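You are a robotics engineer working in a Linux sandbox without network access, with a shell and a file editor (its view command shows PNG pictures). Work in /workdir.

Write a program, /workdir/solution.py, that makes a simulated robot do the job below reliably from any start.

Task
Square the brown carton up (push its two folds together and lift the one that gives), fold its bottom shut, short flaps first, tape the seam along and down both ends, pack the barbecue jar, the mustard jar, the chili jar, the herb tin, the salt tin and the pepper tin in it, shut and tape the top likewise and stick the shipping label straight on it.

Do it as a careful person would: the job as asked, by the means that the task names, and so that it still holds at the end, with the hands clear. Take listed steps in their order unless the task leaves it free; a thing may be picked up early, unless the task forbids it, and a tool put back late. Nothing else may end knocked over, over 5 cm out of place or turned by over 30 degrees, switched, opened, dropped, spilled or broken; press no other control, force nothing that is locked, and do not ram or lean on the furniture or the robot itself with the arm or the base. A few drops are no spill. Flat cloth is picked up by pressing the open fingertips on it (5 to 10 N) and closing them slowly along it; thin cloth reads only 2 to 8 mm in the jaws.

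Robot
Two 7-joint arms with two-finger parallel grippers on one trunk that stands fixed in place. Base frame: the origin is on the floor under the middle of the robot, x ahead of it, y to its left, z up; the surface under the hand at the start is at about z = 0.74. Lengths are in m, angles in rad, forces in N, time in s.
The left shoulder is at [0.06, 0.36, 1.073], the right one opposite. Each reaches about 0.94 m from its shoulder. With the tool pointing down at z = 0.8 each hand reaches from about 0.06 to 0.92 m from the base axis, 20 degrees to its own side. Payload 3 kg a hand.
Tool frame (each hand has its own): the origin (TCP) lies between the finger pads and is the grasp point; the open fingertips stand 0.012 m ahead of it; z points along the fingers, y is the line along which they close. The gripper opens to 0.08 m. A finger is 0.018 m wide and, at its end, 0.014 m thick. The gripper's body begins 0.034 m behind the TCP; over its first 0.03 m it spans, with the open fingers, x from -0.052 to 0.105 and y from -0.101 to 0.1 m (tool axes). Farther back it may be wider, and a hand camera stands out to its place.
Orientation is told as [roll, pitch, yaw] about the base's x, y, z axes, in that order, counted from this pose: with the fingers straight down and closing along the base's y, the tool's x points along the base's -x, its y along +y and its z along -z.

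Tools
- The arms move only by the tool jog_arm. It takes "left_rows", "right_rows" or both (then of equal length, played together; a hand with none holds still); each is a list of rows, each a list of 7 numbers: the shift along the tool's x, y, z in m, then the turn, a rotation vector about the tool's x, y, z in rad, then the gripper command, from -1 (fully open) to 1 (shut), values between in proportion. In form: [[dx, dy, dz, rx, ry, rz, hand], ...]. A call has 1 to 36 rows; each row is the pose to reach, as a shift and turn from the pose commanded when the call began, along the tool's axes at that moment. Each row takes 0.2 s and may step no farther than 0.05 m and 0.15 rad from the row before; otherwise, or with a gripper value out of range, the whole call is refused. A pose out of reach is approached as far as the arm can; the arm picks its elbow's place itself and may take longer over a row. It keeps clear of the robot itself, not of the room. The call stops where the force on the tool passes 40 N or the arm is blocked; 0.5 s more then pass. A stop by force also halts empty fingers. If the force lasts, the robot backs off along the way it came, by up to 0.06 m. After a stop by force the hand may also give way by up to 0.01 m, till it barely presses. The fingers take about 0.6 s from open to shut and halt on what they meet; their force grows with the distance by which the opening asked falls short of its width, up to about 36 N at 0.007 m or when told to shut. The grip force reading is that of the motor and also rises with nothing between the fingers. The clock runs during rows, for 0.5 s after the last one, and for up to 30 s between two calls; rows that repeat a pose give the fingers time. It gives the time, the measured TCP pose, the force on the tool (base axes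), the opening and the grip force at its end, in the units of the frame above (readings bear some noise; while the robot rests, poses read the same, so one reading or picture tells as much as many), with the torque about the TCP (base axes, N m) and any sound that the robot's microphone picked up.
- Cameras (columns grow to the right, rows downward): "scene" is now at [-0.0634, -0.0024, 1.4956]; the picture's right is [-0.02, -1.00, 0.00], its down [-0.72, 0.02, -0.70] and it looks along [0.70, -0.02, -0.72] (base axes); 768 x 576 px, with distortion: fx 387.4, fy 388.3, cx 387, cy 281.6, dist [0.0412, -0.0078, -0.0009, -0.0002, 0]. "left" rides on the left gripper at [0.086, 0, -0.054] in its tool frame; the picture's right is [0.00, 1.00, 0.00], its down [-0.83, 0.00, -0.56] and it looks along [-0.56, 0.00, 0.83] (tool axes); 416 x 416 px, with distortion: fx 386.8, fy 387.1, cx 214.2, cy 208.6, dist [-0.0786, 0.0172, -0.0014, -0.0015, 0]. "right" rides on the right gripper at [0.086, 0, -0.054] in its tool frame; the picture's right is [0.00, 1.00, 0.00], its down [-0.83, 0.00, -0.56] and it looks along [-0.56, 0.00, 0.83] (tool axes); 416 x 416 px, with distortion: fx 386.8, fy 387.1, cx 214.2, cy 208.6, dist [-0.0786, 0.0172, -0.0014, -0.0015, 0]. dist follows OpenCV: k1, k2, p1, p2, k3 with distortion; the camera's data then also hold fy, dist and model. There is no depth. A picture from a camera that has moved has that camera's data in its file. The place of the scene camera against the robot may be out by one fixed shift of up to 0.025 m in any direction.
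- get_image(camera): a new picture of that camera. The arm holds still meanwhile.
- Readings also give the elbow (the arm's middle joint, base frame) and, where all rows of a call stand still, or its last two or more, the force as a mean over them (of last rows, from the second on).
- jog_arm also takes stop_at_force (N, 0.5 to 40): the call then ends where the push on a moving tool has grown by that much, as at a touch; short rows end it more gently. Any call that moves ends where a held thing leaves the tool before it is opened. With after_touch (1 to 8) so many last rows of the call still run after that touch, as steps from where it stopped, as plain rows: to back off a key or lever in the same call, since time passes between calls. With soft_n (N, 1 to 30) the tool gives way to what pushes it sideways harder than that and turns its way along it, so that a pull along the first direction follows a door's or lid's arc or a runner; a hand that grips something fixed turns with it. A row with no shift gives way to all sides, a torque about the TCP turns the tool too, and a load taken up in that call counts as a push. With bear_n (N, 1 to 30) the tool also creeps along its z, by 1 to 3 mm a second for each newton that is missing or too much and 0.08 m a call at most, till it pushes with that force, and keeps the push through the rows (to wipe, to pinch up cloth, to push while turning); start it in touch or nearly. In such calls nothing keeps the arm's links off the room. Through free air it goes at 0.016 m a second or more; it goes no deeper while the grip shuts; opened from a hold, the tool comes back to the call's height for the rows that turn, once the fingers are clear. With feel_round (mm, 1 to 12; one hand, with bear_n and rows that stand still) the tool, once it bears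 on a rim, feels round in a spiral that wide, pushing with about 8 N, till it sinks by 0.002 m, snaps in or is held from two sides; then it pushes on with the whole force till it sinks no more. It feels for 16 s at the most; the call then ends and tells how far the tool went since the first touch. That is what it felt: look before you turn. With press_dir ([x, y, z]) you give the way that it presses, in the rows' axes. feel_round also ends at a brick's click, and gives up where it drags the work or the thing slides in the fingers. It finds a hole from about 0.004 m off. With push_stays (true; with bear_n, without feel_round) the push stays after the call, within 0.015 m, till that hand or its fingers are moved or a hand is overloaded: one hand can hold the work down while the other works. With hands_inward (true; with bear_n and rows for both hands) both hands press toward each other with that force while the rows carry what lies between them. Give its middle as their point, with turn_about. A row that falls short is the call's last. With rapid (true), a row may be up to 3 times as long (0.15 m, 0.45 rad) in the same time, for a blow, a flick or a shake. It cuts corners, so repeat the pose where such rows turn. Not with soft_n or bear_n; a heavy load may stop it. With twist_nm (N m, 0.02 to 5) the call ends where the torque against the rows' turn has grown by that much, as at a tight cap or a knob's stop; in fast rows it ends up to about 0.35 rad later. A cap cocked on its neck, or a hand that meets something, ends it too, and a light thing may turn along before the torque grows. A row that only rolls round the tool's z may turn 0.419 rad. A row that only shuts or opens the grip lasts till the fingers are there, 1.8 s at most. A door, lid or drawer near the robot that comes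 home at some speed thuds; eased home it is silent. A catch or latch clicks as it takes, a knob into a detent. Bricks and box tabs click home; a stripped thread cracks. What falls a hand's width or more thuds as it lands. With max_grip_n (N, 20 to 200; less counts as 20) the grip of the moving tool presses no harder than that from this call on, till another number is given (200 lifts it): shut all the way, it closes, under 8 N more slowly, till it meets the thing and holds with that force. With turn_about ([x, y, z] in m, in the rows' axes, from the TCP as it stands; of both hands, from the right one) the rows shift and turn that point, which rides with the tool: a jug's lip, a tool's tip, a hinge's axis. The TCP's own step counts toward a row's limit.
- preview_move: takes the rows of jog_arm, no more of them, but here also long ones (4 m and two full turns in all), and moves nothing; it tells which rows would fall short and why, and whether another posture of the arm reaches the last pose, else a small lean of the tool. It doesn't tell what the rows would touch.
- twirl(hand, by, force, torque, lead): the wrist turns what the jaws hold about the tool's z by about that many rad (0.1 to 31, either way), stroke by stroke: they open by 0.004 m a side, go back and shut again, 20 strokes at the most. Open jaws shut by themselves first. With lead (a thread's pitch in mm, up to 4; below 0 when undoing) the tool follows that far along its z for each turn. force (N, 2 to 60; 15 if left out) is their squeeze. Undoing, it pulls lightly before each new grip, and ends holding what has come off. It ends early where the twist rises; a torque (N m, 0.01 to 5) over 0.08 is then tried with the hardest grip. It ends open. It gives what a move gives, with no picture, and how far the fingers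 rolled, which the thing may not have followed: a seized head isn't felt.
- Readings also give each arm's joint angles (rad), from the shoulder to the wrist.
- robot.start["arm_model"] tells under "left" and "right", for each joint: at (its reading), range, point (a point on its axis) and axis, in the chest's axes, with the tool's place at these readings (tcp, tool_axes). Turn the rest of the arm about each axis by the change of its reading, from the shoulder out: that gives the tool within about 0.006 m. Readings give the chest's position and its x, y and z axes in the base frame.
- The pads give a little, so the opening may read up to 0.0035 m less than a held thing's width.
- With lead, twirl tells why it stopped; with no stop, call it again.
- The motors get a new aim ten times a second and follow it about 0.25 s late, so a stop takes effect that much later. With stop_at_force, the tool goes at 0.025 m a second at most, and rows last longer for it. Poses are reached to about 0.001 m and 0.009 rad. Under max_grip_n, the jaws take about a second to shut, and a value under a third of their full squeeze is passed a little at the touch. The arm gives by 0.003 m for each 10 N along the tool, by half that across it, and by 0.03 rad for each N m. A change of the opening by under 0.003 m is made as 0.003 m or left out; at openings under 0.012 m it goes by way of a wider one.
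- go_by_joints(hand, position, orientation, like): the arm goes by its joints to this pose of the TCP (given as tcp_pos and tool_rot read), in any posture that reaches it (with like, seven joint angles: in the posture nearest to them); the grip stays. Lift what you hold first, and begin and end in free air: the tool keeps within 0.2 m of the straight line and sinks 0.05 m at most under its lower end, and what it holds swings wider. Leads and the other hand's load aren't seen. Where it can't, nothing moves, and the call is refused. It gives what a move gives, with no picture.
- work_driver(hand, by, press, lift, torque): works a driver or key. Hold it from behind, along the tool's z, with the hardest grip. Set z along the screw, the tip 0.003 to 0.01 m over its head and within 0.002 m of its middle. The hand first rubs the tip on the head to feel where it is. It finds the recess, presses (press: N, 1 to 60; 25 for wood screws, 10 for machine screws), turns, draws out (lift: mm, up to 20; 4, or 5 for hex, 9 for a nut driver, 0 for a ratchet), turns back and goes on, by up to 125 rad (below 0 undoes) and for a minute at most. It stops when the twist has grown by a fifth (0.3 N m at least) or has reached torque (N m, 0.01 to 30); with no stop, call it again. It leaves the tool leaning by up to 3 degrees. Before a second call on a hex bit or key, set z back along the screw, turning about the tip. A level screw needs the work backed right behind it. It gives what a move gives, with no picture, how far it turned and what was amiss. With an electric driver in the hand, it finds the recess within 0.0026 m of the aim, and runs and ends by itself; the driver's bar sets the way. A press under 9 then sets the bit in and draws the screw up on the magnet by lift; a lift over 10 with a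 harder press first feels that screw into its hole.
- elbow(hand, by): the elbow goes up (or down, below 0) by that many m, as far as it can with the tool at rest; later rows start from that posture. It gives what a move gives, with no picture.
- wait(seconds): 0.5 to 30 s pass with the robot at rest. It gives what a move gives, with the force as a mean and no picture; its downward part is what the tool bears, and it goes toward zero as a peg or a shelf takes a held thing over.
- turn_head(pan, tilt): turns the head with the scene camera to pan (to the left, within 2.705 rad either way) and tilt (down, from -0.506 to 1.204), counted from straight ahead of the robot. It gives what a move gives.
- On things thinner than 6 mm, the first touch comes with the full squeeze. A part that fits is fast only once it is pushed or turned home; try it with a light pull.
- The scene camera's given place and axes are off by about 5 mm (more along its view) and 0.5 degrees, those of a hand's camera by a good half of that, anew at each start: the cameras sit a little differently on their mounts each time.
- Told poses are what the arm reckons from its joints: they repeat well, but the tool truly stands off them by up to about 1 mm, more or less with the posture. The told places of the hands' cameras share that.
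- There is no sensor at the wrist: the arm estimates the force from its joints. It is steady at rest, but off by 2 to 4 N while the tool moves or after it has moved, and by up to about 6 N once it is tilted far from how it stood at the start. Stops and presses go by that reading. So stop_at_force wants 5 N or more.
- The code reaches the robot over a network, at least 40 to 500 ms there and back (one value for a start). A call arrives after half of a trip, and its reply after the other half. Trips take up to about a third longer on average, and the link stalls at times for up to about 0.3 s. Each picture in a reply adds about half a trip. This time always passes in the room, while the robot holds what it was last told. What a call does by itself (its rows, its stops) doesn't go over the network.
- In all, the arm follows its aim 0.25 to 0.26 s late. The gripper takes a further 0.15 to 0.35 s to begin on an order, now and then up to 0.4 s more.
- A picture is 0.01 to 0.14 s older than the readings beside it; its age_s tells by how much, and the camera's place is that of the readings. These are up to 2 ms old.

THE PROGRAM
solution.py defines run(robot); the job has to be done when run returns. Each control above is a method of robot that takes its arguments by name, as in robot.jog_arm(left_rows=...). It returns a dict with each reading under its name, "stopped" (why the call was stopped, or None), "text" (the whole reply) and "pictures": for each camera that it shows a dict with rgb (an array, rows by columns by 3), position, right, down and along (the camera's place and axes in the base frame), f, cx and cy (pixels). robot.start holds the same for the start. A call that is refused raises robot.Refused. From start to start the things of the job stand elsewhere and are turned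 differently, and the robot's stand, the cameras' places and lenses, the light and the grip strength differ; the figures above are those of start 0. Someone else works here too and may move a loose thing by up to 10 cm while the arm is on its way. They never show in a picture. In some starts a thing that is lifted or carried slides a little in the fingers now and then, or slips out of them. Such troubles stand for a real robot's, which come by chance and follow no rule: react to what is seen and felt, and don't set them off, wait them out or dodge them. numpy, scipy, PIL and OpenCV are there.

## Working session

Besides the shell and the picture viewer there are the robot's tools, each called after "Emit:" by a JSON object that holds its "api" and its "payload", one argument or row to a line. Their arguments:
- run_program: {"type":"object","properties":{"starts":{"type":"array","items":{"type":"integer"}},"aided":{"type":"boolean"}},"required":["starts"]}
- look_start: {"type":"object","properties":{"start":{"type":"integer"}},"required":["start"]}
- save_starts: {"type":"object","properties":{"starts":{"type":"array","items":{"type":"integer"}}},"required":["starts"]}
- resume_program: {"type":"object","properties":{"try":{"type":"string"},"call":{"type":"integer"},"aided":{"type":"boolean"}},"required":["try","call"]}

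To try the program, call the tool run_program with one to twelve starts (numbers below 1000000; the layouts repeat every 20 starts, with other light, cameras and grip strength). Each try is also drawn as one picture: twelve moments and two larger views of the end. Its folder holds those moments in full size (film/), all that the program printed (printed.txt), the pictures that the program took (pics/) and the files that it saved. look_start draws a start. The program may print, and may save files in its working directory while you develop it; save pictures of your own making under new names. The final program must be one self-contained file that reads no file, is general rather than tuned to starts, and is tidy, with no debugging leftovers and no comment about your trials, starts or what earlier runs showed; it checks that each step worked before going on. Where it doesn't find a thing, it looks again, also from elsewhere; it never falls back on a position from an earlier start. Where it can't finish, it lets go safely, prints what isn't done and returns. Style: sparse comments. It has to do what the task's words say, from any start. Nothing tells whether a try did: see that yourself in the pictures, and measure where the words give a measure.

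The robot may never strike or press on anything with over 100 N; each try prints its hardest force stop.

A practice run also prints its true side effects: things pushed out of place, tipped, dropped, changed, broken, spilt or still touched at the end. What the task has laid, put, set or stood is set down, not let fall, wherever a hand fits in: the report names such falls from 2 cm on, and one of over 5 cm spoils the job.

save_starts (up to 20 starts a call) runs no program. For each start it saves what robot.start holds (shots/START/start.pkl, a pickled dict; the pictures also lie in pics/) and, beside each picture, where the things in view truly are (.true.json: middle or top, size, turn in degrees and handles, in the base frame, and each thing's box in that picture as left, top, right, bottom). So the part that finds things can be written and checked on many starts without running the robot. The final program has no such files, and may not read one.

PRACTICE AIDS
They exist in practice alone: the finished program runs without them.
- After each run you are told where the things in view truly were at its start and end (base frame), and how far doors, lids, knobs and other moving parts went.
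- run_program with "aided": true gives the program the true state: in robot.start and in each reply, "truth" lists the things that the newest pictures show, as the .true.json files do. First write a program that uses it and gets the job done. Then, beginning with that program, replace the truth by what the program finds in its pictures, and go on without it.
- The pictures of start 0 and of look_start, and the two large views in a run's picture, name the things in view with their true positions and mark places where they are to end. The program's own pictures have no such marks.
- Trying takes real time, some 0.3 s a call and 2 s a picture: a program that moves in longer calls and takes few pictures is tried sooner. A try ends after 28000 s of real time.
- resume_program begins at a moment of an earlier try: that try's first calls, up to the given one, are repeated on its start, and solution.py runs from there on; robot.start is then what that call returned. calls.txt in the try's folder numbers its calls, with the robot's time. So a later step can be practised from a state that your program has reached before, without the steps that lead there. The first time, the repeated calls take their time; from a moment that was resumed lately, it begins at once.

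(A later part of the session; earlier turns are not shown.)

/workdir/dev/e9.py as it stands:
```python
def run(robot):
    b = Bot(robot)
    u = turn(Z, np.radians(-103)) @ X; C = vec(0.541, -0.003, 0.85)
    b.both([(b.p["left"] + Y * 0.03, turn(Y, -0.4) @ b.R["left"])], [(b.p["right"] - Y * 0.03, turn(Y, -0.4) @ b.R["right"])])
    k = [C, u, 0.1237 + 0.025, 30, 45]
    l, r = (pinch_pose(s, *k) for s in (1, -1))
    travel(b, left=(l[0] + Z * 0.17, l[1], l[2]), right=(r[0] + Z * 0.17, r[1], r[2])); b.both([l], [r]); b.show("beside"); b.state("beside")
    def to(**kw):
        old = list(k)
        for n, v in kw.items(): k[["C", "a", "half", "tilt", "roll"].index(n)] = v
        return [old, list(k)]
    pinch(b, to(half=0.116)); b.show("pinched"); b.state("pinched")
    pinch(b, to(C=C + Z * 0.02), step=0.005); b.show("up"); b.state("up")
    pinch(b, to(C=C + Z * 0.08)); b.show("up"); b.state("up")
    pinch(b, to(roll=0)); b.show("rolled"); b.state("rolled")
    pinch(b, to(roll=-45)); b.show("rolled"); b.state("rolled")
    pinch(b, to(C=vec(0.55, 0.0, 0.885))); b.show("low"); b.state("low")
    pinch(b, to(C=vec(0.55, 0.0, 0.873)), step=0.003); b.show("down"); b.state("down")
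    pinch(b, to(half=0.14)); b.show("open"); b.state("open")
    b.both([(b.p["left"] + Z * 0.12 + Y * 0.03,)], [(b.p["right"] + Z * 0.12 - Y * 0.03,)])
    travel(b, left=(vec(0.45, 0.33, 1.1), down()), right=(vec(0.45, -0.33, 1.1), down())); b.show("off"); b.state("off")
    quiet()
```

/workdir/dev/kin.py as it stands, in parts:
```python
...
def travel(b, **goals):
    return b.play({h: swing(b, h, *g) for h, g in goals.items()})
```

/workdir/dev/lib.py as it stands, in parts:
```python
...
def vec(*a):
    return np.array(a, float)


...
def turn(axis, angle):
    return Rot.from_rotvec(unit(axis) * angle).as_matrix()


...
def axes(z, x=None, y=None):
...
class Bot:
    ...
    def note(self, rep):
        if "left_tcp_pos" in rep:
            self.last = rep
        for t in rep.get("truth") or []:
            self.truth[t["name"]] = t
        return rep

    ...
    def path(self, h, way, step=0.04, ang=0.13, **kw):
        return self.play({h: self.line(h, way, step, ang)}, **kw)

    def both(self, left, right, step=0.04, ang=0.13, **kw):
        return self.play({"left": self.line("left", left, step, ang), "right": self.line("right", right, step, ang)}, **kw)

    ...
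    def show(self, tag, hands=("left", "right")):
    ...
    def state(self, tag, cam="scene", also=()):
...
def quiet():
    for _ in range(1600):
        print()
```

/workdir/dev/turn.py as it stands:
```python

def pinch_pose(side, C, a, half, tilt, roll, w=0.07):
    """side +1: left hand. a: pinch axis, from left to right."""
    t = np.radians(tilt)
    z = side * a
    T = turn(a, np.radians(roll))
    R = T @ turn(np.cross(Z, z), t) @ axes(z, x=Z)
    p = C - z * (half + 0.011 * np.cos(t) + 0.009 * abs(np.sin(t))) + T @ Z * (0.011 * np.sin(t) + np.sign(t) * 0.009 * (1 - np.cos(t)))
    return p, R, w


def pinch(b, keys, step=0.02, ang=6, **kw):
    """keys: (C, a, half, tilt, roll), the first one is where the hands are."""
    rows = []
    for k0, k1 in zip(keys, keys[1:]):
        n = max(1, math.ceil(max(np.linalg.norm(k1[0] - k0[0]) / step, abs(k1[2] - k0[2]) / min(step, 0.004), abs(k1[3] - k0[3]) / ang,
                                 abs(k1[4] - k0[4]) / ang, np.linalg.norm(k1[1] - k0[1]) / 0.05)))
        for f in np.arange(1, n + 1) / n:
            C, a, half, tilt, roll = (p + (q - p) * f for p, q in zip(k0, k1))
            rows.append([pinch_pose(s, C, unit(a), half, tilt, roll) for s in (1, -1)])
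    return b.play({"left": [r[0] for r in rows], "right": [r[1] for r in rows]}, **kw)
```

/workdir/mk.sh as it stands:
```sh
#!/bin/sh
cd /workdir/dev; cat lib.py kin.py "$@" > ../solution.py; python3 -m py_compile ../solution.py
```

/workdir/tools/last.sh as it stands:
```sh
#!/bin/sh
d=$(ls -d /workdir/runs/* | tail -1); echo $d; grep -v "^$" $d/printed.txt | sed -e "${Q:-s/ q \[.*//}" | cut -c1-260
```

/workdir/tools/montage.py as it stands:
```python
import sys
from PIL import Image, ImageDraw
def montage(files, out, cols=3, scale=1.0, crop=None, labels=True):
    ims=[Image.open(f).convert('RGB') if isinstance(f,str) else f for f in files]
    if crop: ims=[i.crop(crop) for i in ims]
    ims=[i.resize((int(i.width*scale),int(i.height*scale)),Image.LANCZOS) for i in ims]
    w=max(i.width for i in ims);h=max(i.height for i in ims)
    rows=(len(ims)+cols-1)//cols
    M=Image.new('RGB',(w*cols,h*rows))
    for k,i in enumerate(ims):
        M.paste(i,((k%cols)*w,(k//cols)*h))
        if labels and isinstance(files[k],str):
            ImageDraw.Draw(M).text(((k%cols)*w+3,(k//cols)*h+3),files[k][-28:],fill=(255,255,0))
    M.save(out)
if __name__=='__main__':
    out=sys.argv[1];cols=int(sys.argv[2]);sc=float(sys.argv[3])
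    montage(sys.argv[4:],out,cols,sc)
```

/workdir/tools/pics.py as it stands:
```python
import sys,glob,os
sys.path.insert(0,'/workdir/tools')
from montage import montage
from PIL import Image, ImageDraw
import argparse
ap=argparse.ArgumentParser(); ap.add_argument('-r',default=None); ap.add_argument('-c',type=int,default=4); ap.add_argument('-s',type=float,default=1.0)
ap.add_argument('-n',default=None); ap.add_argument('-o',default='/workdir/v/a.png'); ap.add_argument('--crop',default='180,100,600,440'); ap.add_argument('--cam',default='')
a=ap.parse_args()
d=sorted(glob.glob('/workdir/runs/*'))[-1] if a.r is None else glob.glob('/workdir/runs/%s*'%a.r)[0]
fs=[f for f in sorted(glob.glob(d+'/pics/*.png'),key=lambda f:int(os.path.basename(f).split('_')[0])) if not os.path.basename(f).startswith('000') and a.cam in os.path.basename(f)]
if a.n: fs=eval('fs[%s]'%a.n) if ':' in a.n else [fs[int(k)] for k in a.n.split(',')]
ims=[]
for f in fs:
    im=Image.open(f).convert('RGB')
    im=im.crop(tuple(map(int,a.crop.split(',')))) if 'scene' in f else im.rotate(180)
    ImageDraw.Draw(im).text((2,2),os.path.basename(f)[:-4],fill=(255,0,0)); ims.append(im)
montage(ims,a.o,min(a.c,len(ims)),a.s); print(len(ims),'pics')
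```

Emit:
{"api": "resume_program", "payload": {
  "try": "018_start4",
  "call": 43,
  "aided": true
}}

```text
start 4: the program ran to its end; ended at 129 s after 23 calls; force stops 0; side effects: none; picture: runs/019_start4/film.png
truly, at the start (base frame, m): brown carton middle [0.585, 0.035, 0.742], turned -90.0 degrees; barbecue jar middle [0.671, 0.405, 0.777], turned -100.0 degrees; brown carton inside top [0.54, 0.035, 0.828], turned -90.0 degrees; mustard jar middle [0.768, 0.135, 0.777], turned 111.0 degrees; chili jar middle [0.772, -0.035, 0.777], turned 102.0 degrees; herb tin middle [0.582, 0.281, 0.769], turned 166.0 degrees; salt tin middle [0.483, 0.392, 0.769], turned 5.0 degrees; pepper tin middle [0.716, 0.299, 0.769], turned 125.0 degrees; shipping label middle [0.66, -0.51, 0.815], turned -90.0 degrees; brown carton back wall middle [0.585, -0.135, 0.752], turned to 178.0 degrees (shut 90.0, open 0.0); brown carton back bottom flap middle [0.491, -0.135, 0.752], turned to 0.0 degrees (shut 90.0, open 0.0); brown carton back top flap middle [0.679, -0.135, 0.752], turned to 0.0 degrees (shut 90.0, open 0.0); brown carton right bottom flap middle [0.495, -0.17, 0.745], turned to -0.0 degrees (shut 90.0, open 0.0); red tape gun middle [0.584, -0.361, 0.769], turned 10.0 degrees; brown carton left wall middle [0.585, 0.07, 0.749], turned to 2.0 degrees (shut 90.0, open 0.0); brown carton front bottom flap middle [0.491, 0.035, 0.742], turned to 0.0 degrees (shut 90.0, open 0.0)
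truly, at the end (base frame, m): brown carton middle [0.561, 0.171, 0.742], turned -100.0 degrees; barbecue jar middle [0.671, 0.405, 0.777], turned -100.0 degrees; brown carton inside top [0.517, 0.179, 0.828], turned -100.0 degrees; mustard jar middle [0.768, 0.135, 0.777], turned 111.0 degrees; chili jar middle [0.772, -0.035, 0.777], turned 102.0 degrees; herb tin middle [0.583, 0.315, 0.769], turned 164.0 degrees; salt tin middle [0.483, 0.392, 0.769], turned 5.0 degrees; pepper tin middle [0.716, 0.299, 0.769], turned 125.0 degrees; shipping label middle [0.66, -0.51, 0.815], turned -90.0 degrees; brown carton left bottom flap middle [0.483, 0.241, 0.798], turned to 0.9 degrees (shut 90.0, open 0.0); brown carton left wall middle [0.571, 0.225, 0.799], turned to 39.3 degrees (shut 90.0, open 0.0); brown carton back bottom flap middle [0.445, 0.059, 0.853], turned to -0.0 degrees (shut 90.0, open 0.0); red tape gun middle [0.584, -0.361, 0.769], turned 10.0 degrees; brown carton front bottom flap middle [0.469, 0.188, 0.742], turned to 0.4 degrees (shut 90.0, open 0.0); brown carton left top flap middle [0.659, 0.209, 0.798], turned to 1.2 degrees (shut 90.0, open 0.0); brown carton back wall middle [0.537, 0.042, 0.853], turned to 140.7 degrees (shut 90.0, open 0.0)
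truly, parts that move: brown carton back wall turns from 90 (shut) to 0 (open) degrees: 178 at the start, 60.9 to 178 on the way, 140.7 at the end; brown carton back bottom flap turns from 90 (shut) to 0 (open) degrees: 0 at the start, -0.1 to 0 on the way, -0 at the end; brown carton back top flap turns from 90 (shut) to 0 (open) degrees: 0 at the start, 0 to 0.4 on the way, 0.2 at the end; brown carton right bottom flap turns from 90 (shut) to 0 (open) degrees: -0 at the start, -0 to -0 on the way, 0 at the end; brown carton left wall turns from 90 (shut) to 0 (open) degrees: 2 at the start, 2 to 119.1 on the way, 39.3 at the end; brown carton front bottom flap turns from 90 (shut) to 0 (open) degrees: 0 at the start, 0 to 0.4 on the way, 0.4 at the end; brown carton right wall turns from 90 (shut) to 0 (open) degrees: 93.9 at the start, 31.9 to 119.1 on the way, 39.1 at the end; brown carton right top flap turns from 90 (shut) to 0 (open) degrees: 0 at the start, -0.5 to 1.4 on the way, 1 at the end
] e [0 1 0] r0.00 F [-5.7 -0.6  3.9] T [0.16, -0.69, 0.6] w 0.0699 gf 0.0 q [ 0.4  0.8 -0.4  1.7  1.1  1.8  1.4]
   r [ 0.52  -0.151  0.877] e [ 0  0 -1] r0.00 F [ 1.9 -0.1 -1.3] T [-0.27, 0.09, -0.09] w 0.0699 gf 0.0 q [0.1 0.4 0.  2.3 1.3 1.3 1.3]
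## open t=123.0 backW=148; brown carton [0.561, 0.171, 0.742] y-100.0 t0; btf=0.2; inside [0.517, 0.179, 0.828] y-100.0 tNone; lbf=0.9; leftW=32; ltf=1.2; rightW=32; rtf=1
== off t=128.9 stopped: None
   l [0.45  0.331 1.099] e [ 0  1 -1] r0.00 F [ 0.1 -0.2  0.1] T [-0.1, 0.03, -0.01] w 0.0699 gf 0.1 q [ 0.5 -0.6 -0.4  2.5 -0.2  1.2  0.3]
   r [ 0.448 -0.329  1.1  ] e [-2  1  0] r0.00 F [ 0.1 -1.3  1.1] T [-0.21, 0.01, -0.14] w 0.0699 gf 0.0 q [ 0.1 -0.5 -0.   2.5 -0.   1.1  0.1]
## off t=128.9 backW=140.7; bbf=-0; brown carton [0.561, 0.171, 0.742] y-100.0 t0; fbf=0.4; inside [0.517, 0.179, 0.828] y-100.0 tNone; lbf=0.9; leftW=39.3; ltf=1.2
```

```bash
cd /workdir && tools/last.sh | cut -c1-230;  python3 tools/pics.py -c 4 -s 1.0 --crop 160,60,580,380
```

```text
/workdir/runs/019_start4
== beside t=107.5 stopped: None
   l [0.574 0.158 0.855] e [1 1 0] r0.01 F [-1.4  0.4  0.6] T [-0.13, -0.08, 0.37] w 0.0699 gf 0.1
   r [ 0.5   -0.161  0.855] e [0 0 0] r0.00 F [ 0.9  0.4 -0.9] T [-0.36, 0.0, -0.16] w 0.0699 gf 0.1
## beside t=107.5 backW=89.3; bbf=-0.1; brown carton [0.541, -0.004, 0.742] y-103.0 t0; lbf=1.5; leftW=90.7; ltf=-0; rbf=0; rightW=90.7; rtf=-0.5
== pinched t=110.0 stopped: None
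   l [0.568 0.134 0.854] e [3 9 0] r0.01 F [ 1.7 14.2  0.4] T [-0.12, 0.02, 0.37] w 0.0699 gf 0.0
   r [ 0.506 -0.135  0.853] e [-2 -6 -2] r0.01 F [ -1.2 -15.5   0.3] T [-0.28, -0.02, 0.12] w 0.0699 gf 0.2
## pinched t=110.0 backW=90.2; bbf=-0.1; brown carton [0.541, -0.002, 0.742] y-103.0 t0; lbf=1.5; leftW=89.8; ltf=-0; rbf=0; rightW=89.8; rtf=-0.5
== up t=111.7 stopped: None
   l [0.568 0.134 0.874] e [3 9 0] r0.01 F [-0.7 13.4  0.4] T [-0.18, -0.14, 0.34] w 0.0699 gf 0.0
   r [ 0.505 -0.135  0.873] e [-2 -6 -2] r0.01 F [ -0.9 -13.2  -1.8] T [-0.2, -0.31, -0.1] w 0.0699 gf 0.0
## up t=111.7 backW=90.3; bbf=-0.1; brown carton [0.541, -0.002, 0.742] y-103.0 t0; lbf=1.5; leftW=89.7; ltf=-0; rbf=0; rightW=89.7; rtf=-0.5
== up t=113.1 stopped: None
   l [0.568 0.133 0.934] e [3 8 0] r0.02 F [-0.1 14.2  0.8] T [0.13, -0.26, -0.04] w 0.0699 gf 0.1
   r [ 0.506 -0.135  0.932] e [-1 -6 -2] r0.02 F [ -2.8 -12.6  -2.5] T [-0.55, 0.02, 0.11] w 0.0699 gf 0.1
## up t=113.1 backW=90.4; bbf=-0.1; brown carton [0.541, -0.001, 0.742] y-103.0 t0; lbf=1.5; leftW=89.6; ltf=-0; rbf=0; rightW=89.6; rtf=-0.5
== rolled t=115.4 stopped: None
   l [0.573 0.132 0.937] e [3 8 0] r0.01 F [-0.5 13.3  1.7] T [0.0, -0.2, -0.2] w 0.0702 gf 0.4
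   r [ 0.511 -0.136  0.936] e [-1 -6 -1] r0.01 F [ -2.8 -13.5  -0.3] T [-0.04, -0.14, 0.32] w 0.0699 gf 0.0
## rolled t=115.4 backW=91.2; brown carton [0.51, 0.009, 0.763] y-102.0 t10; inside [0.482, 0.015, 0.857] y-102.0 tNone; lbf=1.5; leftW=88.8; ltf=-0; rbf=0; rightW=88.8; rtf=-0.5
== rolled t=117.8 stopped: None
   l [0.575 0.123 0.936] e [0 1 1] r0.01 F [-2.7  0.3  5. ] T [0.16, -0.47, 0.44] w 0.0696 gf 0.0
   r [ 0.515 -0.131  0.935] e [-1  0  0] r0.00 F [-0.2 -2.  -1.2] T [-0.19, -0.15, -0.26] w 0.0702 gf 0.0
## rolled t=117.8 backW=123.2; brown carton [0.532, 0.086, 0.754] y-106.0 t6; btf=0.4; lbf=1.4; leftW=56.8; ltf=1.2; rbf=0; rightW=56.8; rtf=1.4
== low t=119.1 stopped: None
   l [0.584 0.126 0.891] e [0 0 1] r0.01 F [-5.3  0.6  4.4] T [-0.11, -0.36, 0.61] w 0.0696 gf 0.0
   r [ 0.524 -0.127  0.89 ] e [-1  0  0] r0.00 F [-0.2 -1.9 -3.3] T [0.09, -0.02, -0.14] w 0.0702 gf 1.1
## low t=119.1 backW=148.1; brown carton [0.555, 0.142, 0.753] y-105.0 t6; btf=0.2; inside [0.515, 0.162, 0.84] y-105.0 tNone; lbf=1; leftW=31.9; ltf=1.2; rightW=31.9; rtf=1.4
== down t=120.9 stopped: None
   l [0.584 0.127 0.878] e [0 1 0] r0.01 F [-4.4  0.3  3.6] T [0.19, -0.46, 0.56] w 0.0699 gf 0.0
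   r [ 0.525 -0.127  0.878] e [-1  0  0] r0.00 F [ 0.  -1.1 -2.2] T [-0.02, -0.14, -0.27] w 0.0699 gf 0.1
## down t=120.9 backW=147.8; brown carton [0.558, 0.151, 0.742] y-104.0 t0; btf=0.2; inside [0.514, 0.162, 0.828] y-104.0 tNone; lbf=0.9; leftW=32.2; ltf=1.2; rightW=32.2; rtf=1
== open t=123.0 stopped: None
   l [0.59  0.15  0.878] e [0 1 0] r0.00 F [-5.7 -0.6  3.9] T [0.16, -0.69, 0.6] w 0.0699 gf 0.0
   r [ 0.52  -0.151  0.877] e [ 0  0 -1] r0.00 F [ 1.9 -0.1 -1.3] T [-0.27, 0.09, -0.09] w 0.0699 gf 0.0
## open t=123.0 backW=148; brown carton [0.561, 0.171, 0.742] y-100.0 t0; btf=0.2; inside [0.517, 0.179, 0.828] y-100.0 tNone; lbf=0.9; leftW=32; ltf=1.2; rightW=32; rtf=1
== off t=128.9 stopped: None
   l [0.45  0.331 1.099] e [ 0  1 -1] r0.00 F [ 0.1 -0.2  0.1] T [-0.1, 0.03, -0.01] w 0.0699 gf 0.1
   r [ 0.448 -0.329  1.1  ] e [-2  1  0] r0.00 F [ 0.1 -1.3  1.1] T [-0.21, 0.01, -0.14] w 0.0699 gf 0.0
## off t=128.9 backW=140.7; bbf=-0; brown carton [0.561, 0.171, 0.742] y-100.0 t0; fbf=0.4; inside [0.517, 0.179, 0.828] y-100.0 tNone; lbf=0.9; leftW=39.3; ltf=1.2
11 pics
```

View /workdir/v/a.png

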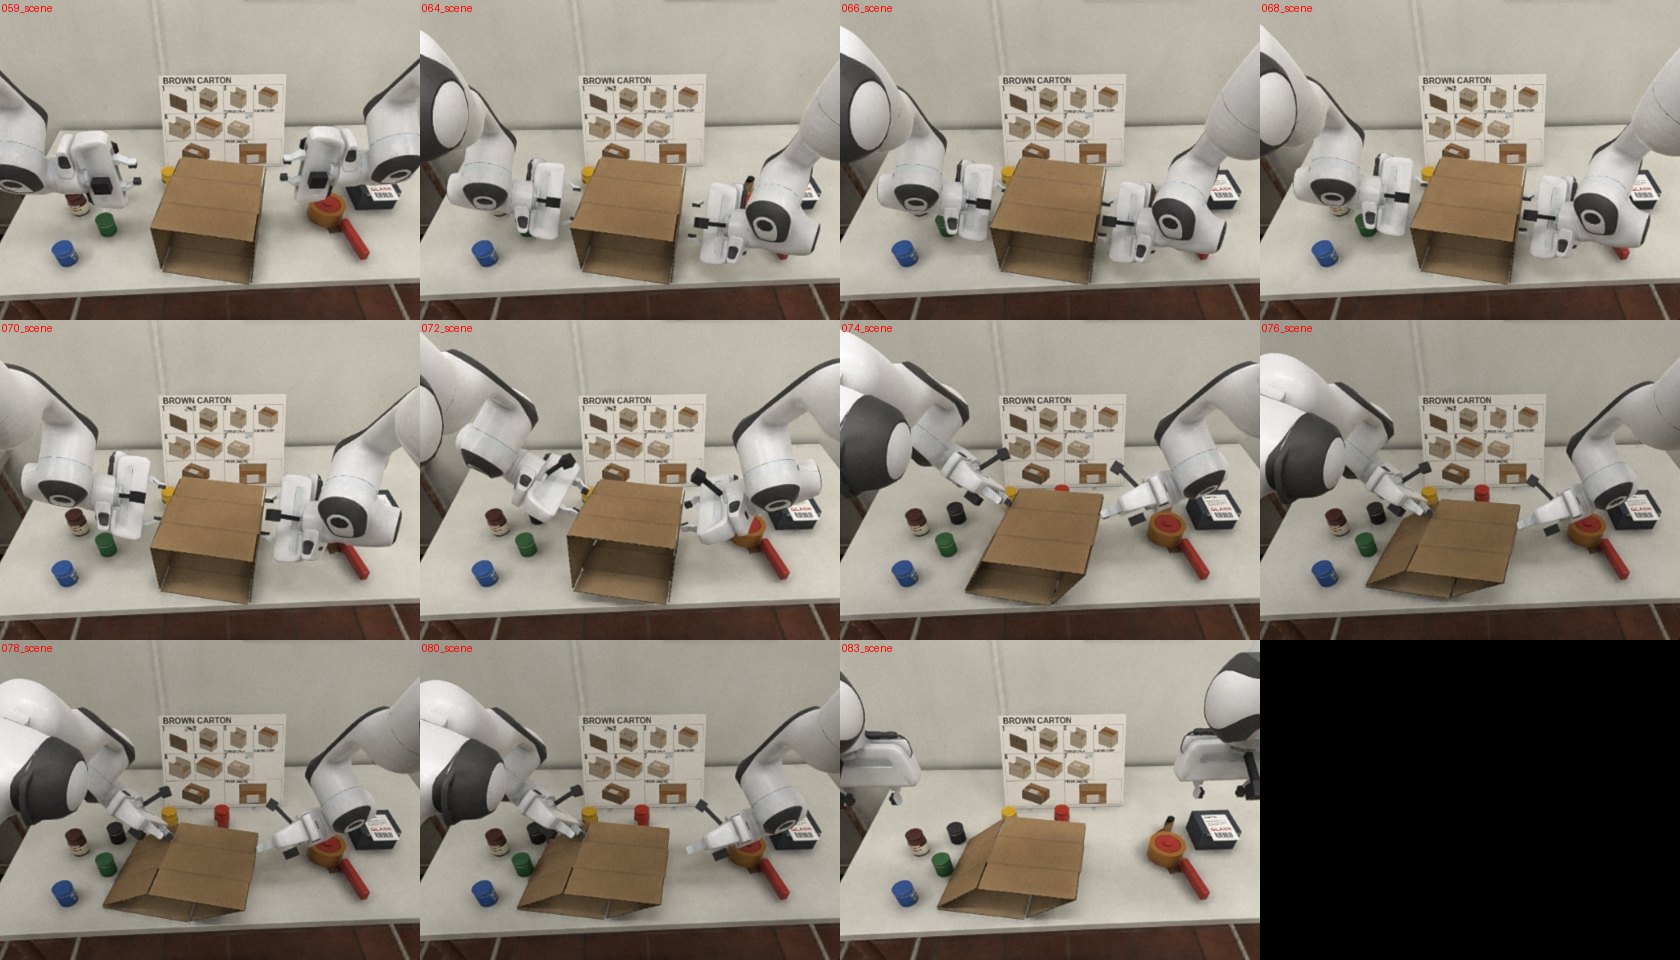

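```bash
cd /workdir && sed -i 's/k = \[C, u, 0.1237 + 0.025, 30, 45\]/k = [C, u, 0.1237 + 0.025, 0, 45]/' dev/e9.py && ./mk.sh turn.py e9.py
```

```text
(no output)
```

Emit:
{"api": "resume_program", "payload": {
  "try": "018_start4",
  "call": 43,
  "aided": true
}}

```text
start 4: the program ran to its end; ended at 128 s after 23 calls; force stops 3, the hardest at 45 N; side effects: none; picture: runs/020_start4/film.png
truly, at the start (base frame, m): brown carton middle [0.585, 0.035, 0.742], turned -90.0 degrees; barbecue jar middle [0.671, 0.405, 0.777], turned -100.0 degrees; brown carton inside top [0.54, 0.035, 0.828], turned -90.0 degrees; mustard jar middle [0.768, 0.135, 0.777], turned 111.0 degrees; chili jar middle [0.772, -0.035, 0.777], turned 102.0 degrees; herb tin middle [0.582, 0.281, 0.769], turned 166.0 degrees; salt tin middle [0.483, 0.392, 0.769], turned 5.0 degrees; pepper tin middle [0.716, 0.299, 0.769], turned 125.0 degrees; shipping label middle [0.66, -0.51, 0.815], turned -90.0 degrees; brown carton back wall middle [0.585, -0.135, 0.752], turned to 178.0 degrees (shut 90.0, open 0.0); brown carton back bottom flap middle [0.491, -0.135, 0.752], turned to 0.0 degrees (shut 90.0, open 0.0); brown carton back top flap middle [0.679, -0.135, 0.752], turned to 0.0 degrees (shut 90.0, open 0.0); brown carton right bottom flap middle [0.495, -0.17, 0.745], turned to -0.0 degrees (shut 90.0, open 0.0); red tape gun middle [0.584, -0.361, 0.769], turned 10.0 degrees; brown carton left wall middle [0.585, 0.07, 0.749], turned to 2.0 degrees (shut 90.0, open 0.0); brown carton front bottom flap middle [0.491, 0.035, 0.742], turned to 0.0 degrees (shut 90.0, open 0.0)
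truly, at the end (base frame, m): brown carton middle [0.436, 0.027, 0.876], turned -102.0 degrees; barbecue jar middle [0.671, 0.405, 0.777], turned -100.0 degrees; brown carton inside top [0.52, 0.008, 0.921], turned -102.0 degrees; chili jar middle [0.772, -0.035, 0.777], turned 102.0 degrees; herb tin middle [0.583, 0.307, 0.769], turned 167.0 degrees; salt tin middle [0.483, 0.392, 0.769], turned 5.0 degrees; pepper tin middle [0.716, 0.299, 0.769], turned 125.0 degrees; shipping label middle [0.66, -0.51, 0.815], turned -90.0 degrees; brown carton right bottom flap middle [0.494, -0.112, 0.966], turned to -0.0 degrees (shut 90.0, open 0.0); brown carton left bottom flap middle [0.546, 0.125, 0.966], turned to 1.3 degrees (shut 90.0, open 0.0); brown carton right wall middle [0.494, -0.112, 0.876], turned to 89.1 degrees (shut 90.0, open 0.0); brown carton left wall middle [0.546, 0.126, 0.876], turned to 89.1 degrees (shut 90.0, open 0.0); brown carton front bottom flap middle [0.436, 0.027, 0.97], turned to 0.4 degrees (shut 90.0, open 0.0); red tape gun middle [0.584, -0.361, 0.769], turned 10.0 degrees; brown carton back bottom flap middle [0.605, -0.013, 0.97], turned to -0.1 degrees (shut 90.0, open 0.0); brown carton right top flap middle [0.494, -0.113, 0.787], turned to -0.5 degrees (shut 90.0, open 0.0)
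truly, parts that move: brown carton back wall turns from 90 (shut) to 0 (open) degrees: 178 at the start, 89.3 to 178 on the way, 90.9 at the end; brown carton back bottom flap turns from 90 (shut) to 0 (open) degrees: 0 at the start, -0.1 to 0 on the way, -0.1 at the end; brown carton back top flap turns from 90 (shut) to 0 (open) degrees: 0 at the start, -0.4 to 0.5 on the way, -0.4 at the end; brown carton right bottom flap turns from 90 (shut) to 0 (open) degrees: -0 at the start, -0 to -0 on the way, -0 at the end; brown carton left wall turns from 90 (shut) to 0 (open) degrees: 2 at the start, 2 to 90.7 on the way, 89.1 at the end; brown carton front bottom flap turns from 90 (shut) to 0 (open) degrees: 0 at the start, 0 to 0.4 on the way, 0.4 at the end; brown carton right wall turns from 90 (shut) to 0 (open) degrees: 90.7 at the start, 88.3 to 90.7 on the way, 89.1 at the end; brown carton left bottom flap turns from 90 (shut) to 0 (open) degrees: 1.5 at the start, 1.3 to 1.5 on the way, 1.3 at the end
873] e [-1  0  0] r0.00 F [ 1.3 -1.1 -2.7] T [0.1, 0.01, -0.23] w 0.0699 gf 0.1 q [ 0.   0.5 -0.   2.4  1.8  1.5  1. ]
   > stops so far: 3, the hardest at 45 N
## open t=121.2 backW=90.9; bbf=-0.1; brown carton [0.436, 0.027, 0.876] y-102.0 t90; btf=-0.4; ftf=1; inside [0.52, 0.008, 0.921] y-102.0 tNone; lbf=1.3; leftW=89.1; ltf=0; rbf=-0; rightW=89.1; rtf=-0.5
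== off t=127.3 stopped: None
   l [0.45 0.33 1.1 ] e [0 0 0] r0.00 F [-0.5  0.2 -2.6] T [-0.24, -0.01, -0.16] w 0.0699 gf 0.0 q [ 0.5 -0.5 -0.4  2.5 -0.2  1.2  0.2]
   r [ 0.449 -0.33   1.099] e [-1  0 -1] r0.01 F [-1.5  1.1  0. ] T [-0.28, -0.14, -0.13] w 0.0699 gf 0.1 q [ 0.  -0.5  0.   2.5  0.   1.1  0.1]
   > stops so far: 3, the hardest at 45 N
## off t=127.3 bbf=-0.1; brown carton [0.436, 0.027, 0.876] y-102.0 t90; fbf=0.4; inside [0.52, 0.008, 0.921] y-102.0 tNone; lbf=1.3; leftW=89.1; ltf=0; rbf=-0; rightW=89.1; rtf=-0.5
```

```bash
cd /workdir && tools/last.sh | cut -c1-200;  python3 tools/pics.py -c 4 -s 0.8 --crop 160,60,580,380 -n=-8:
```

```text
/workdir/runs/020_start4
== beside t=107.5 stopped: stopped in row 5 (left hand): the force on the tool passed its limit at 40 N (the readings are from after the stop); the commanded pose is now the measured one
   l [0.579 0.154 0.876] e [0 0 0] r0.00 F [-2.4  1.  -0.7] T [-0.23, -0.04, 0.58] w 0.0699 gf 0.1
   r [ 0.506 -0.158  0.873] e [0 0 0] r0.00 F [ 2.8  0.1 -3.4] T [0.03, -0.18, -0.07] w 0.0699 gf 0.1
   > stops so far: 1, the hardest at 40 N
   > stopped in row 5 (left hand): the force on the tool passed its limit at 40 N (the readings are from after the stop); the commanded pose is now the measured one
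## beside t=107.5 backW=89.3; bbf=-0.1; brown carton [0.541, -0.004, 0.742] y-103.0 t0; btf=0.1; fbf=0.4; lbf=1.5; leftW=90.7; ltf=-0; rbf=0; rightW=90.7; rtf=-0.5
== pinched t=108.6 stopped: stopped in row 2 (left hand): the force on the tool passed its limit at 45 N (the readings are from after the stop); the commanded pose is now the measured one
   l [0.578 0.15  0.866] e [0 0 0] r0.00 F [-2.9 -0.7  1.2] T [-0.04, -0.23, 0.55] w 0.0699 gf 0.1
   r [ 0.505 -0.156  0.861] e [0 0 0] r0.00 F [ 1.9 -2.  -1.1] T [-0.18, -0.2, -0.07] w 0.0699 gf 0.2
   > stops so far: 2, the hardest at 45 N
   > stopped in row 2 (left hand): the force on the tool passed its limit at 45 N (the readings are from after the stop); the commanded pose is now the measured one
## pinched t=108.6 backW=89.3; bbf=-0.1; brown carton [0.541, -0.004, 0.742] y-103.0 t0; btf=0.1; fbf=0.4; lbf=1.5; leftW=90.7; ltf=-0; rbf=0; rightW=90.7; rtf=-0.5
== up t=109.7 stopped: stopped in row 3 (right hand): the force on the tool passed its limit at 40 N (the readings are from after the stop); the commanded pose is now the measured one
   l [0.572 0.128 0.86 ] e [0 0 0] r0.00 F [-4.8  2.9  2.2] T [-0.05, 0.01, 0.85] w 0.0699 gf 0.2
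   r [ 0.51  -0.136  0.857] e [0 0 0] r0.00 F [-0.3 -3.7 -0.8] T [-0.2, -0.21, -0.14] w 0.0699 gf 0.0
   > stops so far: 3, the hardest at 45 N
   > stopped in row 3 (right hand): the force on the tool passed its limit at 40 N (the readings are from after the stop); the commanded pose is now the measured one
## up t=109.7 backW=90.6; bbf=-0.1; brown carton [0.542, -0.003, 0.742] y-103.0 t0; btf=0.1; fbf=0.4; lbf=1.4; leftW=89.4; ltf=0; rbf=-0; rightW=89.4; rtf=-0.5
== up t=111.1 stopped: None
   l [0.573 0.13  0.929] e [ 4  9 -1] r0.02 F [-1.2 17.4  0.4] T [-0.03, -0.04, 0.69] w 0.0699 gf 0.1
   r [ 0.512 -0.134  0.928] e [-1 -7 -2] r0.01 F [ -2.2 -15.6  -2.5] T [-0.19, -0.08, 0.07] w 0.0702 gf 0.6
   > stops so far: 3, the hardest at 45 N
## up t=111.1 backW=91.4; bbf=-0.1; brown carton [0.543, -0.001, 0.812] y-102.0 t1; btf=0.1; fbf=0.4; inside [0.5, 0.009, 0.899] y-102.0 tNone; lbf=1.3; leftW=88.6; ltf=0; rbf=-0; rightW=88.6; rtf=-0.
== rolled t=113.4 stopped: None
   l [0.573 0.13  0.929] e [ 4 10 -1] r0.01 F [-1.5 17.6 -0.8] T [0.03, -0.16, 0.4] w 0.0699 gf 0.2
   r [ 0.512 -0.134  0.929] e [ 0 -7 -1] r0.00 F [ -4.1 -15.7  -3.3] T [0.18, -0.1, 0.07] w 0.0702 gf 0.5
   > stops so far: 3, the hardest at 45 N
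## rolled t=113.4 backW=91.2; bbf=-0.1; brown carton [0.461, 0.018, 0.846] y-102.0 t45; btf=0.1; ftf=0.9; inside [0.491, 0.011, 0.939] y-102.0 tNone; lbf=1.3; leftW=88.8; ltf=0; rbf=-0; rightW=88.8
== rolled t=115.9 stopped: None
   l [0.572 0.13  0.928] e [ 3  9 -1] r0.01 F [-1.6 16.8 -1.5] T [-0.01, -0.05, 0.59] w 0.0699 gf 0.1
   r [ 0.512 -0.134  0.929] e [-1 -8 -1] r0.01 F [  0.6 -16.4  -0.3] T [0.12, -0.21, 0.3] w 0.0702 gf 0.4
   > stops so far: 3, the hardest at 45 N
## rolled t=115.9 backW=91.7; bbf=-0.1; brown carton [0.428, 0.025, 0.929] y-102.0 t90; btf=0.1; inside [0.513, 0.006, 0.974] y-102.0 tNone; lbf=1.3; leftW=88.3; ltf=0; rbf=-0; rightW=88.3; rtf=-0.5
== low t=117.3 stopped: None
   l [0.581 0.133 0.884] e [ 3  9 -1] r0.01 F [ 0.3 18.  -0.6] T [-0.08, -0.3, 0.25] w 0.0699 gf 0.1
   r [ 0.521 -0.132  0.884] e [-1 -8 -1] r0.01 F [ -1.9 -17.1  -0.6] T [0.12, -0.26, 0.22] w 0.0702 gf 0.4
   > stops so far: 3, the hardest at 45 N
## low t=117.3 backW=91.5; bbf=-0.1; brown carton [0.437, 0.028, 0.884] y-102.0 t90; btf=0.1; ftf=0.9; inside [0.522, 0.009, 0.929] y-102.0 tNone; lbf=1.3; leftW=88.5; ltf=0; rbf=-0; rightW=88.5; rtf=
== down t=119.0 stopped: None
   l [0.582 0.134 0.874] e [ 4 10  1] r0.00 F [-0.2 21.2  4.4] T [-0.29, 0.02, 0.33] w 0.0702 gf 0.4
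   r [ 0.523 -0.13   0.875] e [ 1 -7  2] r0.01 F [ -0.8 -17.5   6.4] T [0.25, -0.23, 0.12] w 0.0699 gf 0.0
   > stops so far: 3, the hardest at 45 N
## down t=119.0 backW=91.2; bbf=-0.1; brown carton [0.438, 0.028, 0.876] y-102.0 t90; btf=0.5; ftf=0.5; inside [0.523, 0.01, 0.921] y-102.0 tNone; lbf=1.3; leftW=88.8; ltf=0; rbf=-0; rightW=88.8; rtf=
== open t=121.2 stopped: None
   l [0.584 0.147 0.873] e [0 0 0] r0.00 F [-4.8  0.9  0.8] T [-0.02, -0.23, 0.52] w 0.0699 gf 0.1
   r [ 0.516 -0.147  0.873] e [-1  0  0] r0.00 F [ 1.3 -1.1 -2.7] T [0.1, 0.01, -0.23] w 0.0699 gf 0.1
   > stops so far: 3, the hardest at 45 N
## open t=121.2 backW=90.9; bbf=-0.1; brown carton [0.436, 0.027, 0.876] y-102.0 t90; btf=-0.4; ftf=1; inside [0.52, 0.008, 0.921] y-102.0 tNone; lbf=1.3; leftW=89.1; ltf=0; rbf=-0; rightW=89.1; rtf=-
== off t=127.3 stopped: None
   l [0.45 0.33 1.1 ] e [0 0 0] r0.00 F [-0.5  0.2 -2.6] T [-0.24, -0.01, -0.16] w 0.0699 gf 0.0
   r [ 0.449 -0.33   1.099] e [-1  0 -1] r0.01 F [-1.5  1.1  0. ] T [-0.28, -0.14, -0.13] w 0.0699 gf 0.1
   > stops so far: 3, the hardest at 45 N
## off t=127.3 bbf=-0.1; brown carton [0.436, 0.027, 0.876] y-102.0 t90; fbf=0.4; inside [0.52, 0.008, 0.921] y-102.0 tNone; lbf=1.3; leftW=89.1; ltf=0; rbf=-0; rightW=89.1; rtf=-0.5
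8 pics
```

View /workdir/v/a.png

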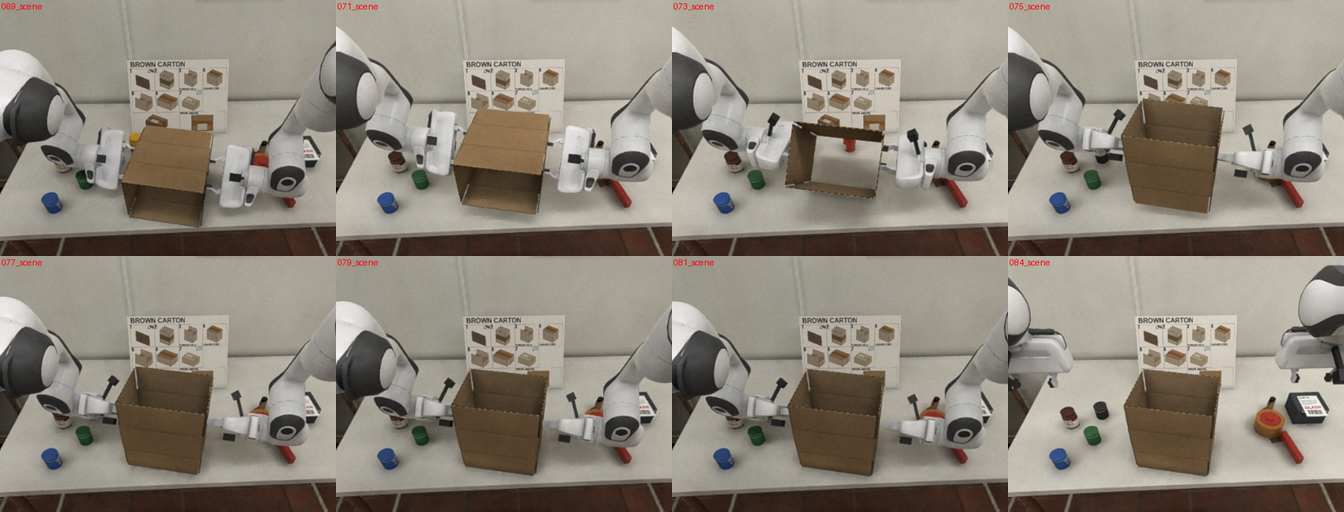

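```bash
cd /workdir
cat > dev/flap.py <<'E'

def on_flap(H, n, deg, r):
    a = np.radians(deg)
    return H + r * (Z * np.cos(a) + n * np.sin(a)) + 0.0037 * (Z * np.sin(a) - n * np.cos(a))

def tip_pose(P, n, lean, w=0.0):
    """Shut fingers, tool y along the hinge, camera outward; P is where the tip's inner edge is."""
    t = np.radians(lean)
    R = axes(-Z * np.cos(t) + n * np.sin(t), x=-n)
    return P - R @ vec(-0.009, 0, 0.011), R, w
E
cat > dev/e10.py <<'E'

def run(robot):
    b = Bot(robot)
    u = turn(Z, np.radians(-102)) @ X; C = vec(0.52, 0.007, 0.9225); v = np.cross(Z, u)
    def P(s, deg, r=0.072): return tip_pose(on_flap(C - s * u * 0.12, s * u, deg, r), s * u, 0)
    l, r = P(1, -15), P(-1, -15)
    travel(b, left=(l[0] + Z * 0.06, l[1], 0), right=(r[0] + Z * 0.06, r[1], 0)); b.both([l], [r]); b.show("beside"); b.state("beside")
    b.path("right", [P(-1, d) for d in range(-10, 21, 5)], step=0.01); b.show("one", ["right"]); b.state("one")
    def go(a, c):
        d = np.linspace(a, c, int(abs(c - a) / 5) + 1)
        b.both([P(1, x) for x in d], [P(-1, x) for x in d])
    b.path("left", [P(1, d) for d in range(-10, 21, 5)], step=0.01); b.state("two")
    go(20, 55); b.show("55"); b.state("55")
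    go(55, -10); b.state("free")
    go(-10, 55); b.note(robot.wait(seconds=15)); b.show("55")
    go(55, -10); b.state("free")
    quiet()
E
./mk.sh flap.py e10.py; tail -1 runs/020_start4/calls.txt
```

```text
66 127.4 s get_image
```

Emit:
{"api": "resume_program", "payload": {
  "try": "020_start4",
  "call": 66,
  "aided": true
}}

```text
start 4: the program ran to its end; ended at 165 s after 15 calls; force stops 3, the hardest at 45 N; side effects: none; picture: runs/021_start4/film.png
truly, at the start (base frame, m): brown carton middle [0.585, 0.035, 0.742], turned -90.0 degrees; barbecue jar middle [0.671, 0.405, 0.777], turned -100.0 degrees; brown carton inside top [0.54, 0.035, 0.828], turned -90.0 degrees; mustard jar middle [0.768, 0.135, 0.777], turned 111.0 degrees; chili jar middle [0.772, -0.035, 0.777], turned 102.0 degrees; herb tin middle [0.582, 0.281, 0.769], turned 166.0 degrees; salt tin middle [0.483, 0.392, 0.769], turned 5.0 degrees; pepper tin middle [0.716, 0.299, 0.769], turned 125.0 degrees; shipping label middle [0.66, -0.51, 0.815], turned -90.0 degrees; brown carton back wall middle [0.585, -0.135, 0.752], turned to 178.0 degrees (shut 90.0, open 0.0); brown carton back bottom flap middle [0.491, -0.135, 0.752], turned to 0.0 degrees (shut 90.0, open 0.0); brown carton back top flap middle [0.679, -0.135, 0.752], turned to 0.0 degrees (shut 90.0, open 0.0); brown carton right bottom flap middle [0.495, -0.17, 0.745], turned to -0.0 degrees (shut 90.0, open 0.0); red tape gun middle [0.584, -0.361, 0.769], turned 10.0 degrees; brown carton left wall middle [0.585, 0.07, 0.749], turned to 2.0 degrees (shut 90.0, open 0.0); brown carton front bottom flap middle [0.491, 0.035, 0.742], turned to 0.0 degrees (shut 90.0, open 0.0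)
truly, at the end (base frame, m): brown carton middle [0.434, 0.03, 0.876], turned -101.0 degrees; barbecue jar middle [0.671, 0.405, 0.777], turned -100.0 degrees; brown carton inside top [0.52, 0.014, 0.921], turned -101.0 degrees; mustard jar middle [0.768, 0.135, 0.777], turned 111.0 degrees; chili jar middle [0.772, -0.035, 0.777], turned 102.0 degrees; herb tin middle [0.583, 0.307, 0.769], turned 167.0 degrees; salt tin middle [0.483, 0.392, 0.769], turned 5.0 degrees; pepper tin middle [0.716, 0.299, 0.769], turned 125.0 degrees; shipping label middle [0.66, -0.51, 0.815], turned -90.0 degrees; brown carton left bottom flap middle [0.537, 0.11, 0.96], turned to 31.1 degrees (shut 90.0, open 0.0); brown carton right bottom flap middle [0.501, -0.087, 0.961], turned to 28.8 degrees (shut 90.0, open 0.0); brown carton left wall middle [0.542, 0.132, 0.876], turned to 88.3 degrees (shut 90.0, open 0.0); brown carton right wall middle [0.497, -0.108, 0.876], turned to 88.3 degrees (shut 90.0, open 0.0); brown carton back bottom flap middle [0.604, -0.006, 0.97], turned to -0.1 degrees (shut 90.0, open 0.0); brown carton front bottom flap middle [0.435, 0.03, 0.97], turned to 0.4 degrees (shut 90.0, open 0.0); brown carton back wall middle [0.604, -0.006, 0.876], turned to 91.7 degrees (shut 90.0, open 0.0)
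truly, parts that move: brown carton back wall turns from 90 (shut) to 0 (open) degrees: 178 at the start, 89.3 to 178 on the way, 91.7 at the end; brown carton back bottom flap turns from 90 (shut) to 0 (open) degrees: 0 at the start, -0.1 to 0 on the way, -0.1 at the end; brown carton back top flap turns from 90 (shut) to 0 (open) degrees: 0 at the start, -0.4 to 0.5 on the way, -0.2 at the end; brown carton right bottom flap turns from 90 (shut) to 0 (open) degrees: -0 at the start, -0 to 51.7 on the way, 28.8 at the end; brown carton left wall turns from 90 (shut) to 0 (open) degrees: 2 at the start, 2 to 90.7 on the way, 88.3 at the end; brown carton front bottom flap turns from 90 (shut) to 0 (open) degrees: 0 at the start, 0 to 0.4 on the way, 0.4 at the end; brown carton right wall turns from 90 (shut) to 0 (open) degrees: 90.7 at the start, 88.1 to 90.7 on the way, 88.3 at the end; brown carton left bottom flap turns from 90 (shut) to 0 (open) degrees: 1.5 at the start, 1.3 to 58.5 on the way, 31.1 at the end
91.8; bbf=-0.1; brown carton [0.436, 0.036, 0.876] y-101.0 t90; btf=-0.3; fbf=0.4; inside [0.521, 0.02, 0.921] y-101.0 tNone; lbf=58.5; ltf=0; rbf=48.2; rightW=88.2; rtf=-0.5
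## free t=142.7 backW=91.8; bbf=-0.1; brown carton [0.436, 0.036, 0.876] y-100.0 t90; fbf=0.4; inside [0.521, 0.02, 0.921] y-100.0 tNone; lbf=27.9; leftW=88.2; ltf=0; rbf=22.1; rightW=88.2
== 55 t=161.8 stopped: None
   l [0.535 0.079 0.978] e [0 1 0] r0.00 F [0.7 5.1 3.8] T [-0.12, 0.29, -0.04] w 0.0 gf 26.1 q [ 0.6  0.1 -0.1  2.2  0.   0.9 -1.3]
   r [ 0.506 -0.065  0.979] e [ 1 -1  1] r0.00 F [-0.7 -5.7  5.7] T [0.03, -0.01, -0.08] w 0.0 gf 26.1 q [ 0.4  0.1  0.2  2.2 -0.   0.8 -0.8]
   > stops so far: 3, the hardest at 45 N
## free t=165.2 backW=91.7; bbf=-0.1; brown carton [0.434, 0.03, 0.876] y-101.0 t90; fbf=0.4; inside [0.52, 0.014, 0.921] y-101.0 tNone; lbf=31.1; leftW=88.3; rbf=28.8; rightW=88.3; rtf=-0.5
```

```bash
cd /workdir && tools/last.sh | grep -v "stops so far" | cut -c1-250
```

```text
/workdir/runs/021_start4
== beside t=131.8 stopped: None
   l [0.552 0.156 1.001] e [ 0  1 -1] r0.01 F [-0.5  0.  -0.2] T [-0.07, -0.04, 0.08] w 0.0 gf 26.1
   r [ 0.489 -0.141  1.001] e [ 1  0 -1] r0.01 F [-2.5 -0.3  0. ] T [-0.24, -0.15, -0.1] w 0.0 gf 26.9
## beside t=131.8 backW=90.9; bbf=-0.1; brown carton [0.436, 0.027, 0.876] y-102.0 t90; fbf=0.4; inside [0.52, 0.008, 0.921] y-102.0 tNone; lbf=1.3; leftW=89.1; ltf=0; rbf=-0; rightW=89.1; rtf=-0.5
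== one t=134.0 stopped: None
   r [ 0.498 -0.099  1.001] e [ 0  0 -2] r0.01 F [-0.9 -1.6 -1.2] T [-0.23, -0.13, -0.05] w 0.0 gf 26.6
## one t=134.0 backW=91; bbf=-0.1; brown carton [0.44, 0.047, 0.876] y-102.0 t90; fbf=0.4; inside [0.525, 0.029, 0.921] y-102.0 tNone; lbf=1.4; leftW=89; ltf=0; rbf=2; rightW=89; rtf=-0.5
## two t=136.2 backW=91.7; bbf=-0.1; brown carton [0.436, 0.036, 0.876] y-101.0 t90; fbf=0.4; inside [0.521, 0.02, 0.921] y-101.0 tNone; lbf=26.7; leftW=88.3; ltf=0; rbf=10.6; rightW=88.3; rtf=-0.5
== 55 t=139.1 stopped: None
   l [0.536 0.079 0.978] e [1 2 1] r0.01 F [0.7 5.1 2.8] T [-0.03, 0.09, 0.05] w 0.0 gf 26.1
   r [ 0.506 -0.065  0.979] e [ 1 -2  1] r0.01 F [-2.3 -3.7  8.2] T [-0.26, -0.2, -0.05] w 0.0 gf 27.0
## 55 t=139.1 backW=91.8; bbf=-0.1; brown carton [0.436, 0.036, 0.876] y-101.0 t90; btf=-0.3; fbf=0.4; inside [0.521, 0.02, 0.921] y-101.0 tNone; lbf=58.5; ltf=0; rbf=48.2; rightW=88.2; rtf=-0.5
## free t=142.7 backW=91.8; bbf=-0.1; brown carton [0.436, 0.036, 0.876] y-100.0 t90; fbf=0.4; inside [0.521, 0.02, 0.921] y-100.0 tNone; lbf=27.9; leftW=88.2; ltf=0; rbf=22.1; rightW=88.2
== 55 t=161.8 stopped: None
   l [0.535 0.079 0.978] e [0 1 0] r0.00 F [0.7 5.1 3.8] T [-0.12, 0.29, -0.04] w 0.0 gf 26.1
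   r [ 0.506 -0.065  0.979] e [ 1 -1  1] r0.00 F [-0.7 -5.7  5.7] T [0.03, -0.01, -0.08] w 0.0 gf 26.1
## free t=165.2 backW=91.7; bbf=-0.1; brown carton [0.434, 0.03, 0.876] y-101.0 t90; fbf=0.4; inside [0.52, 0.014, 0.921] y-101.0 tNone; lbf=31.1; leftW=88.3; rbf=28.8; rightW=88.3; rtf=-0.5
```

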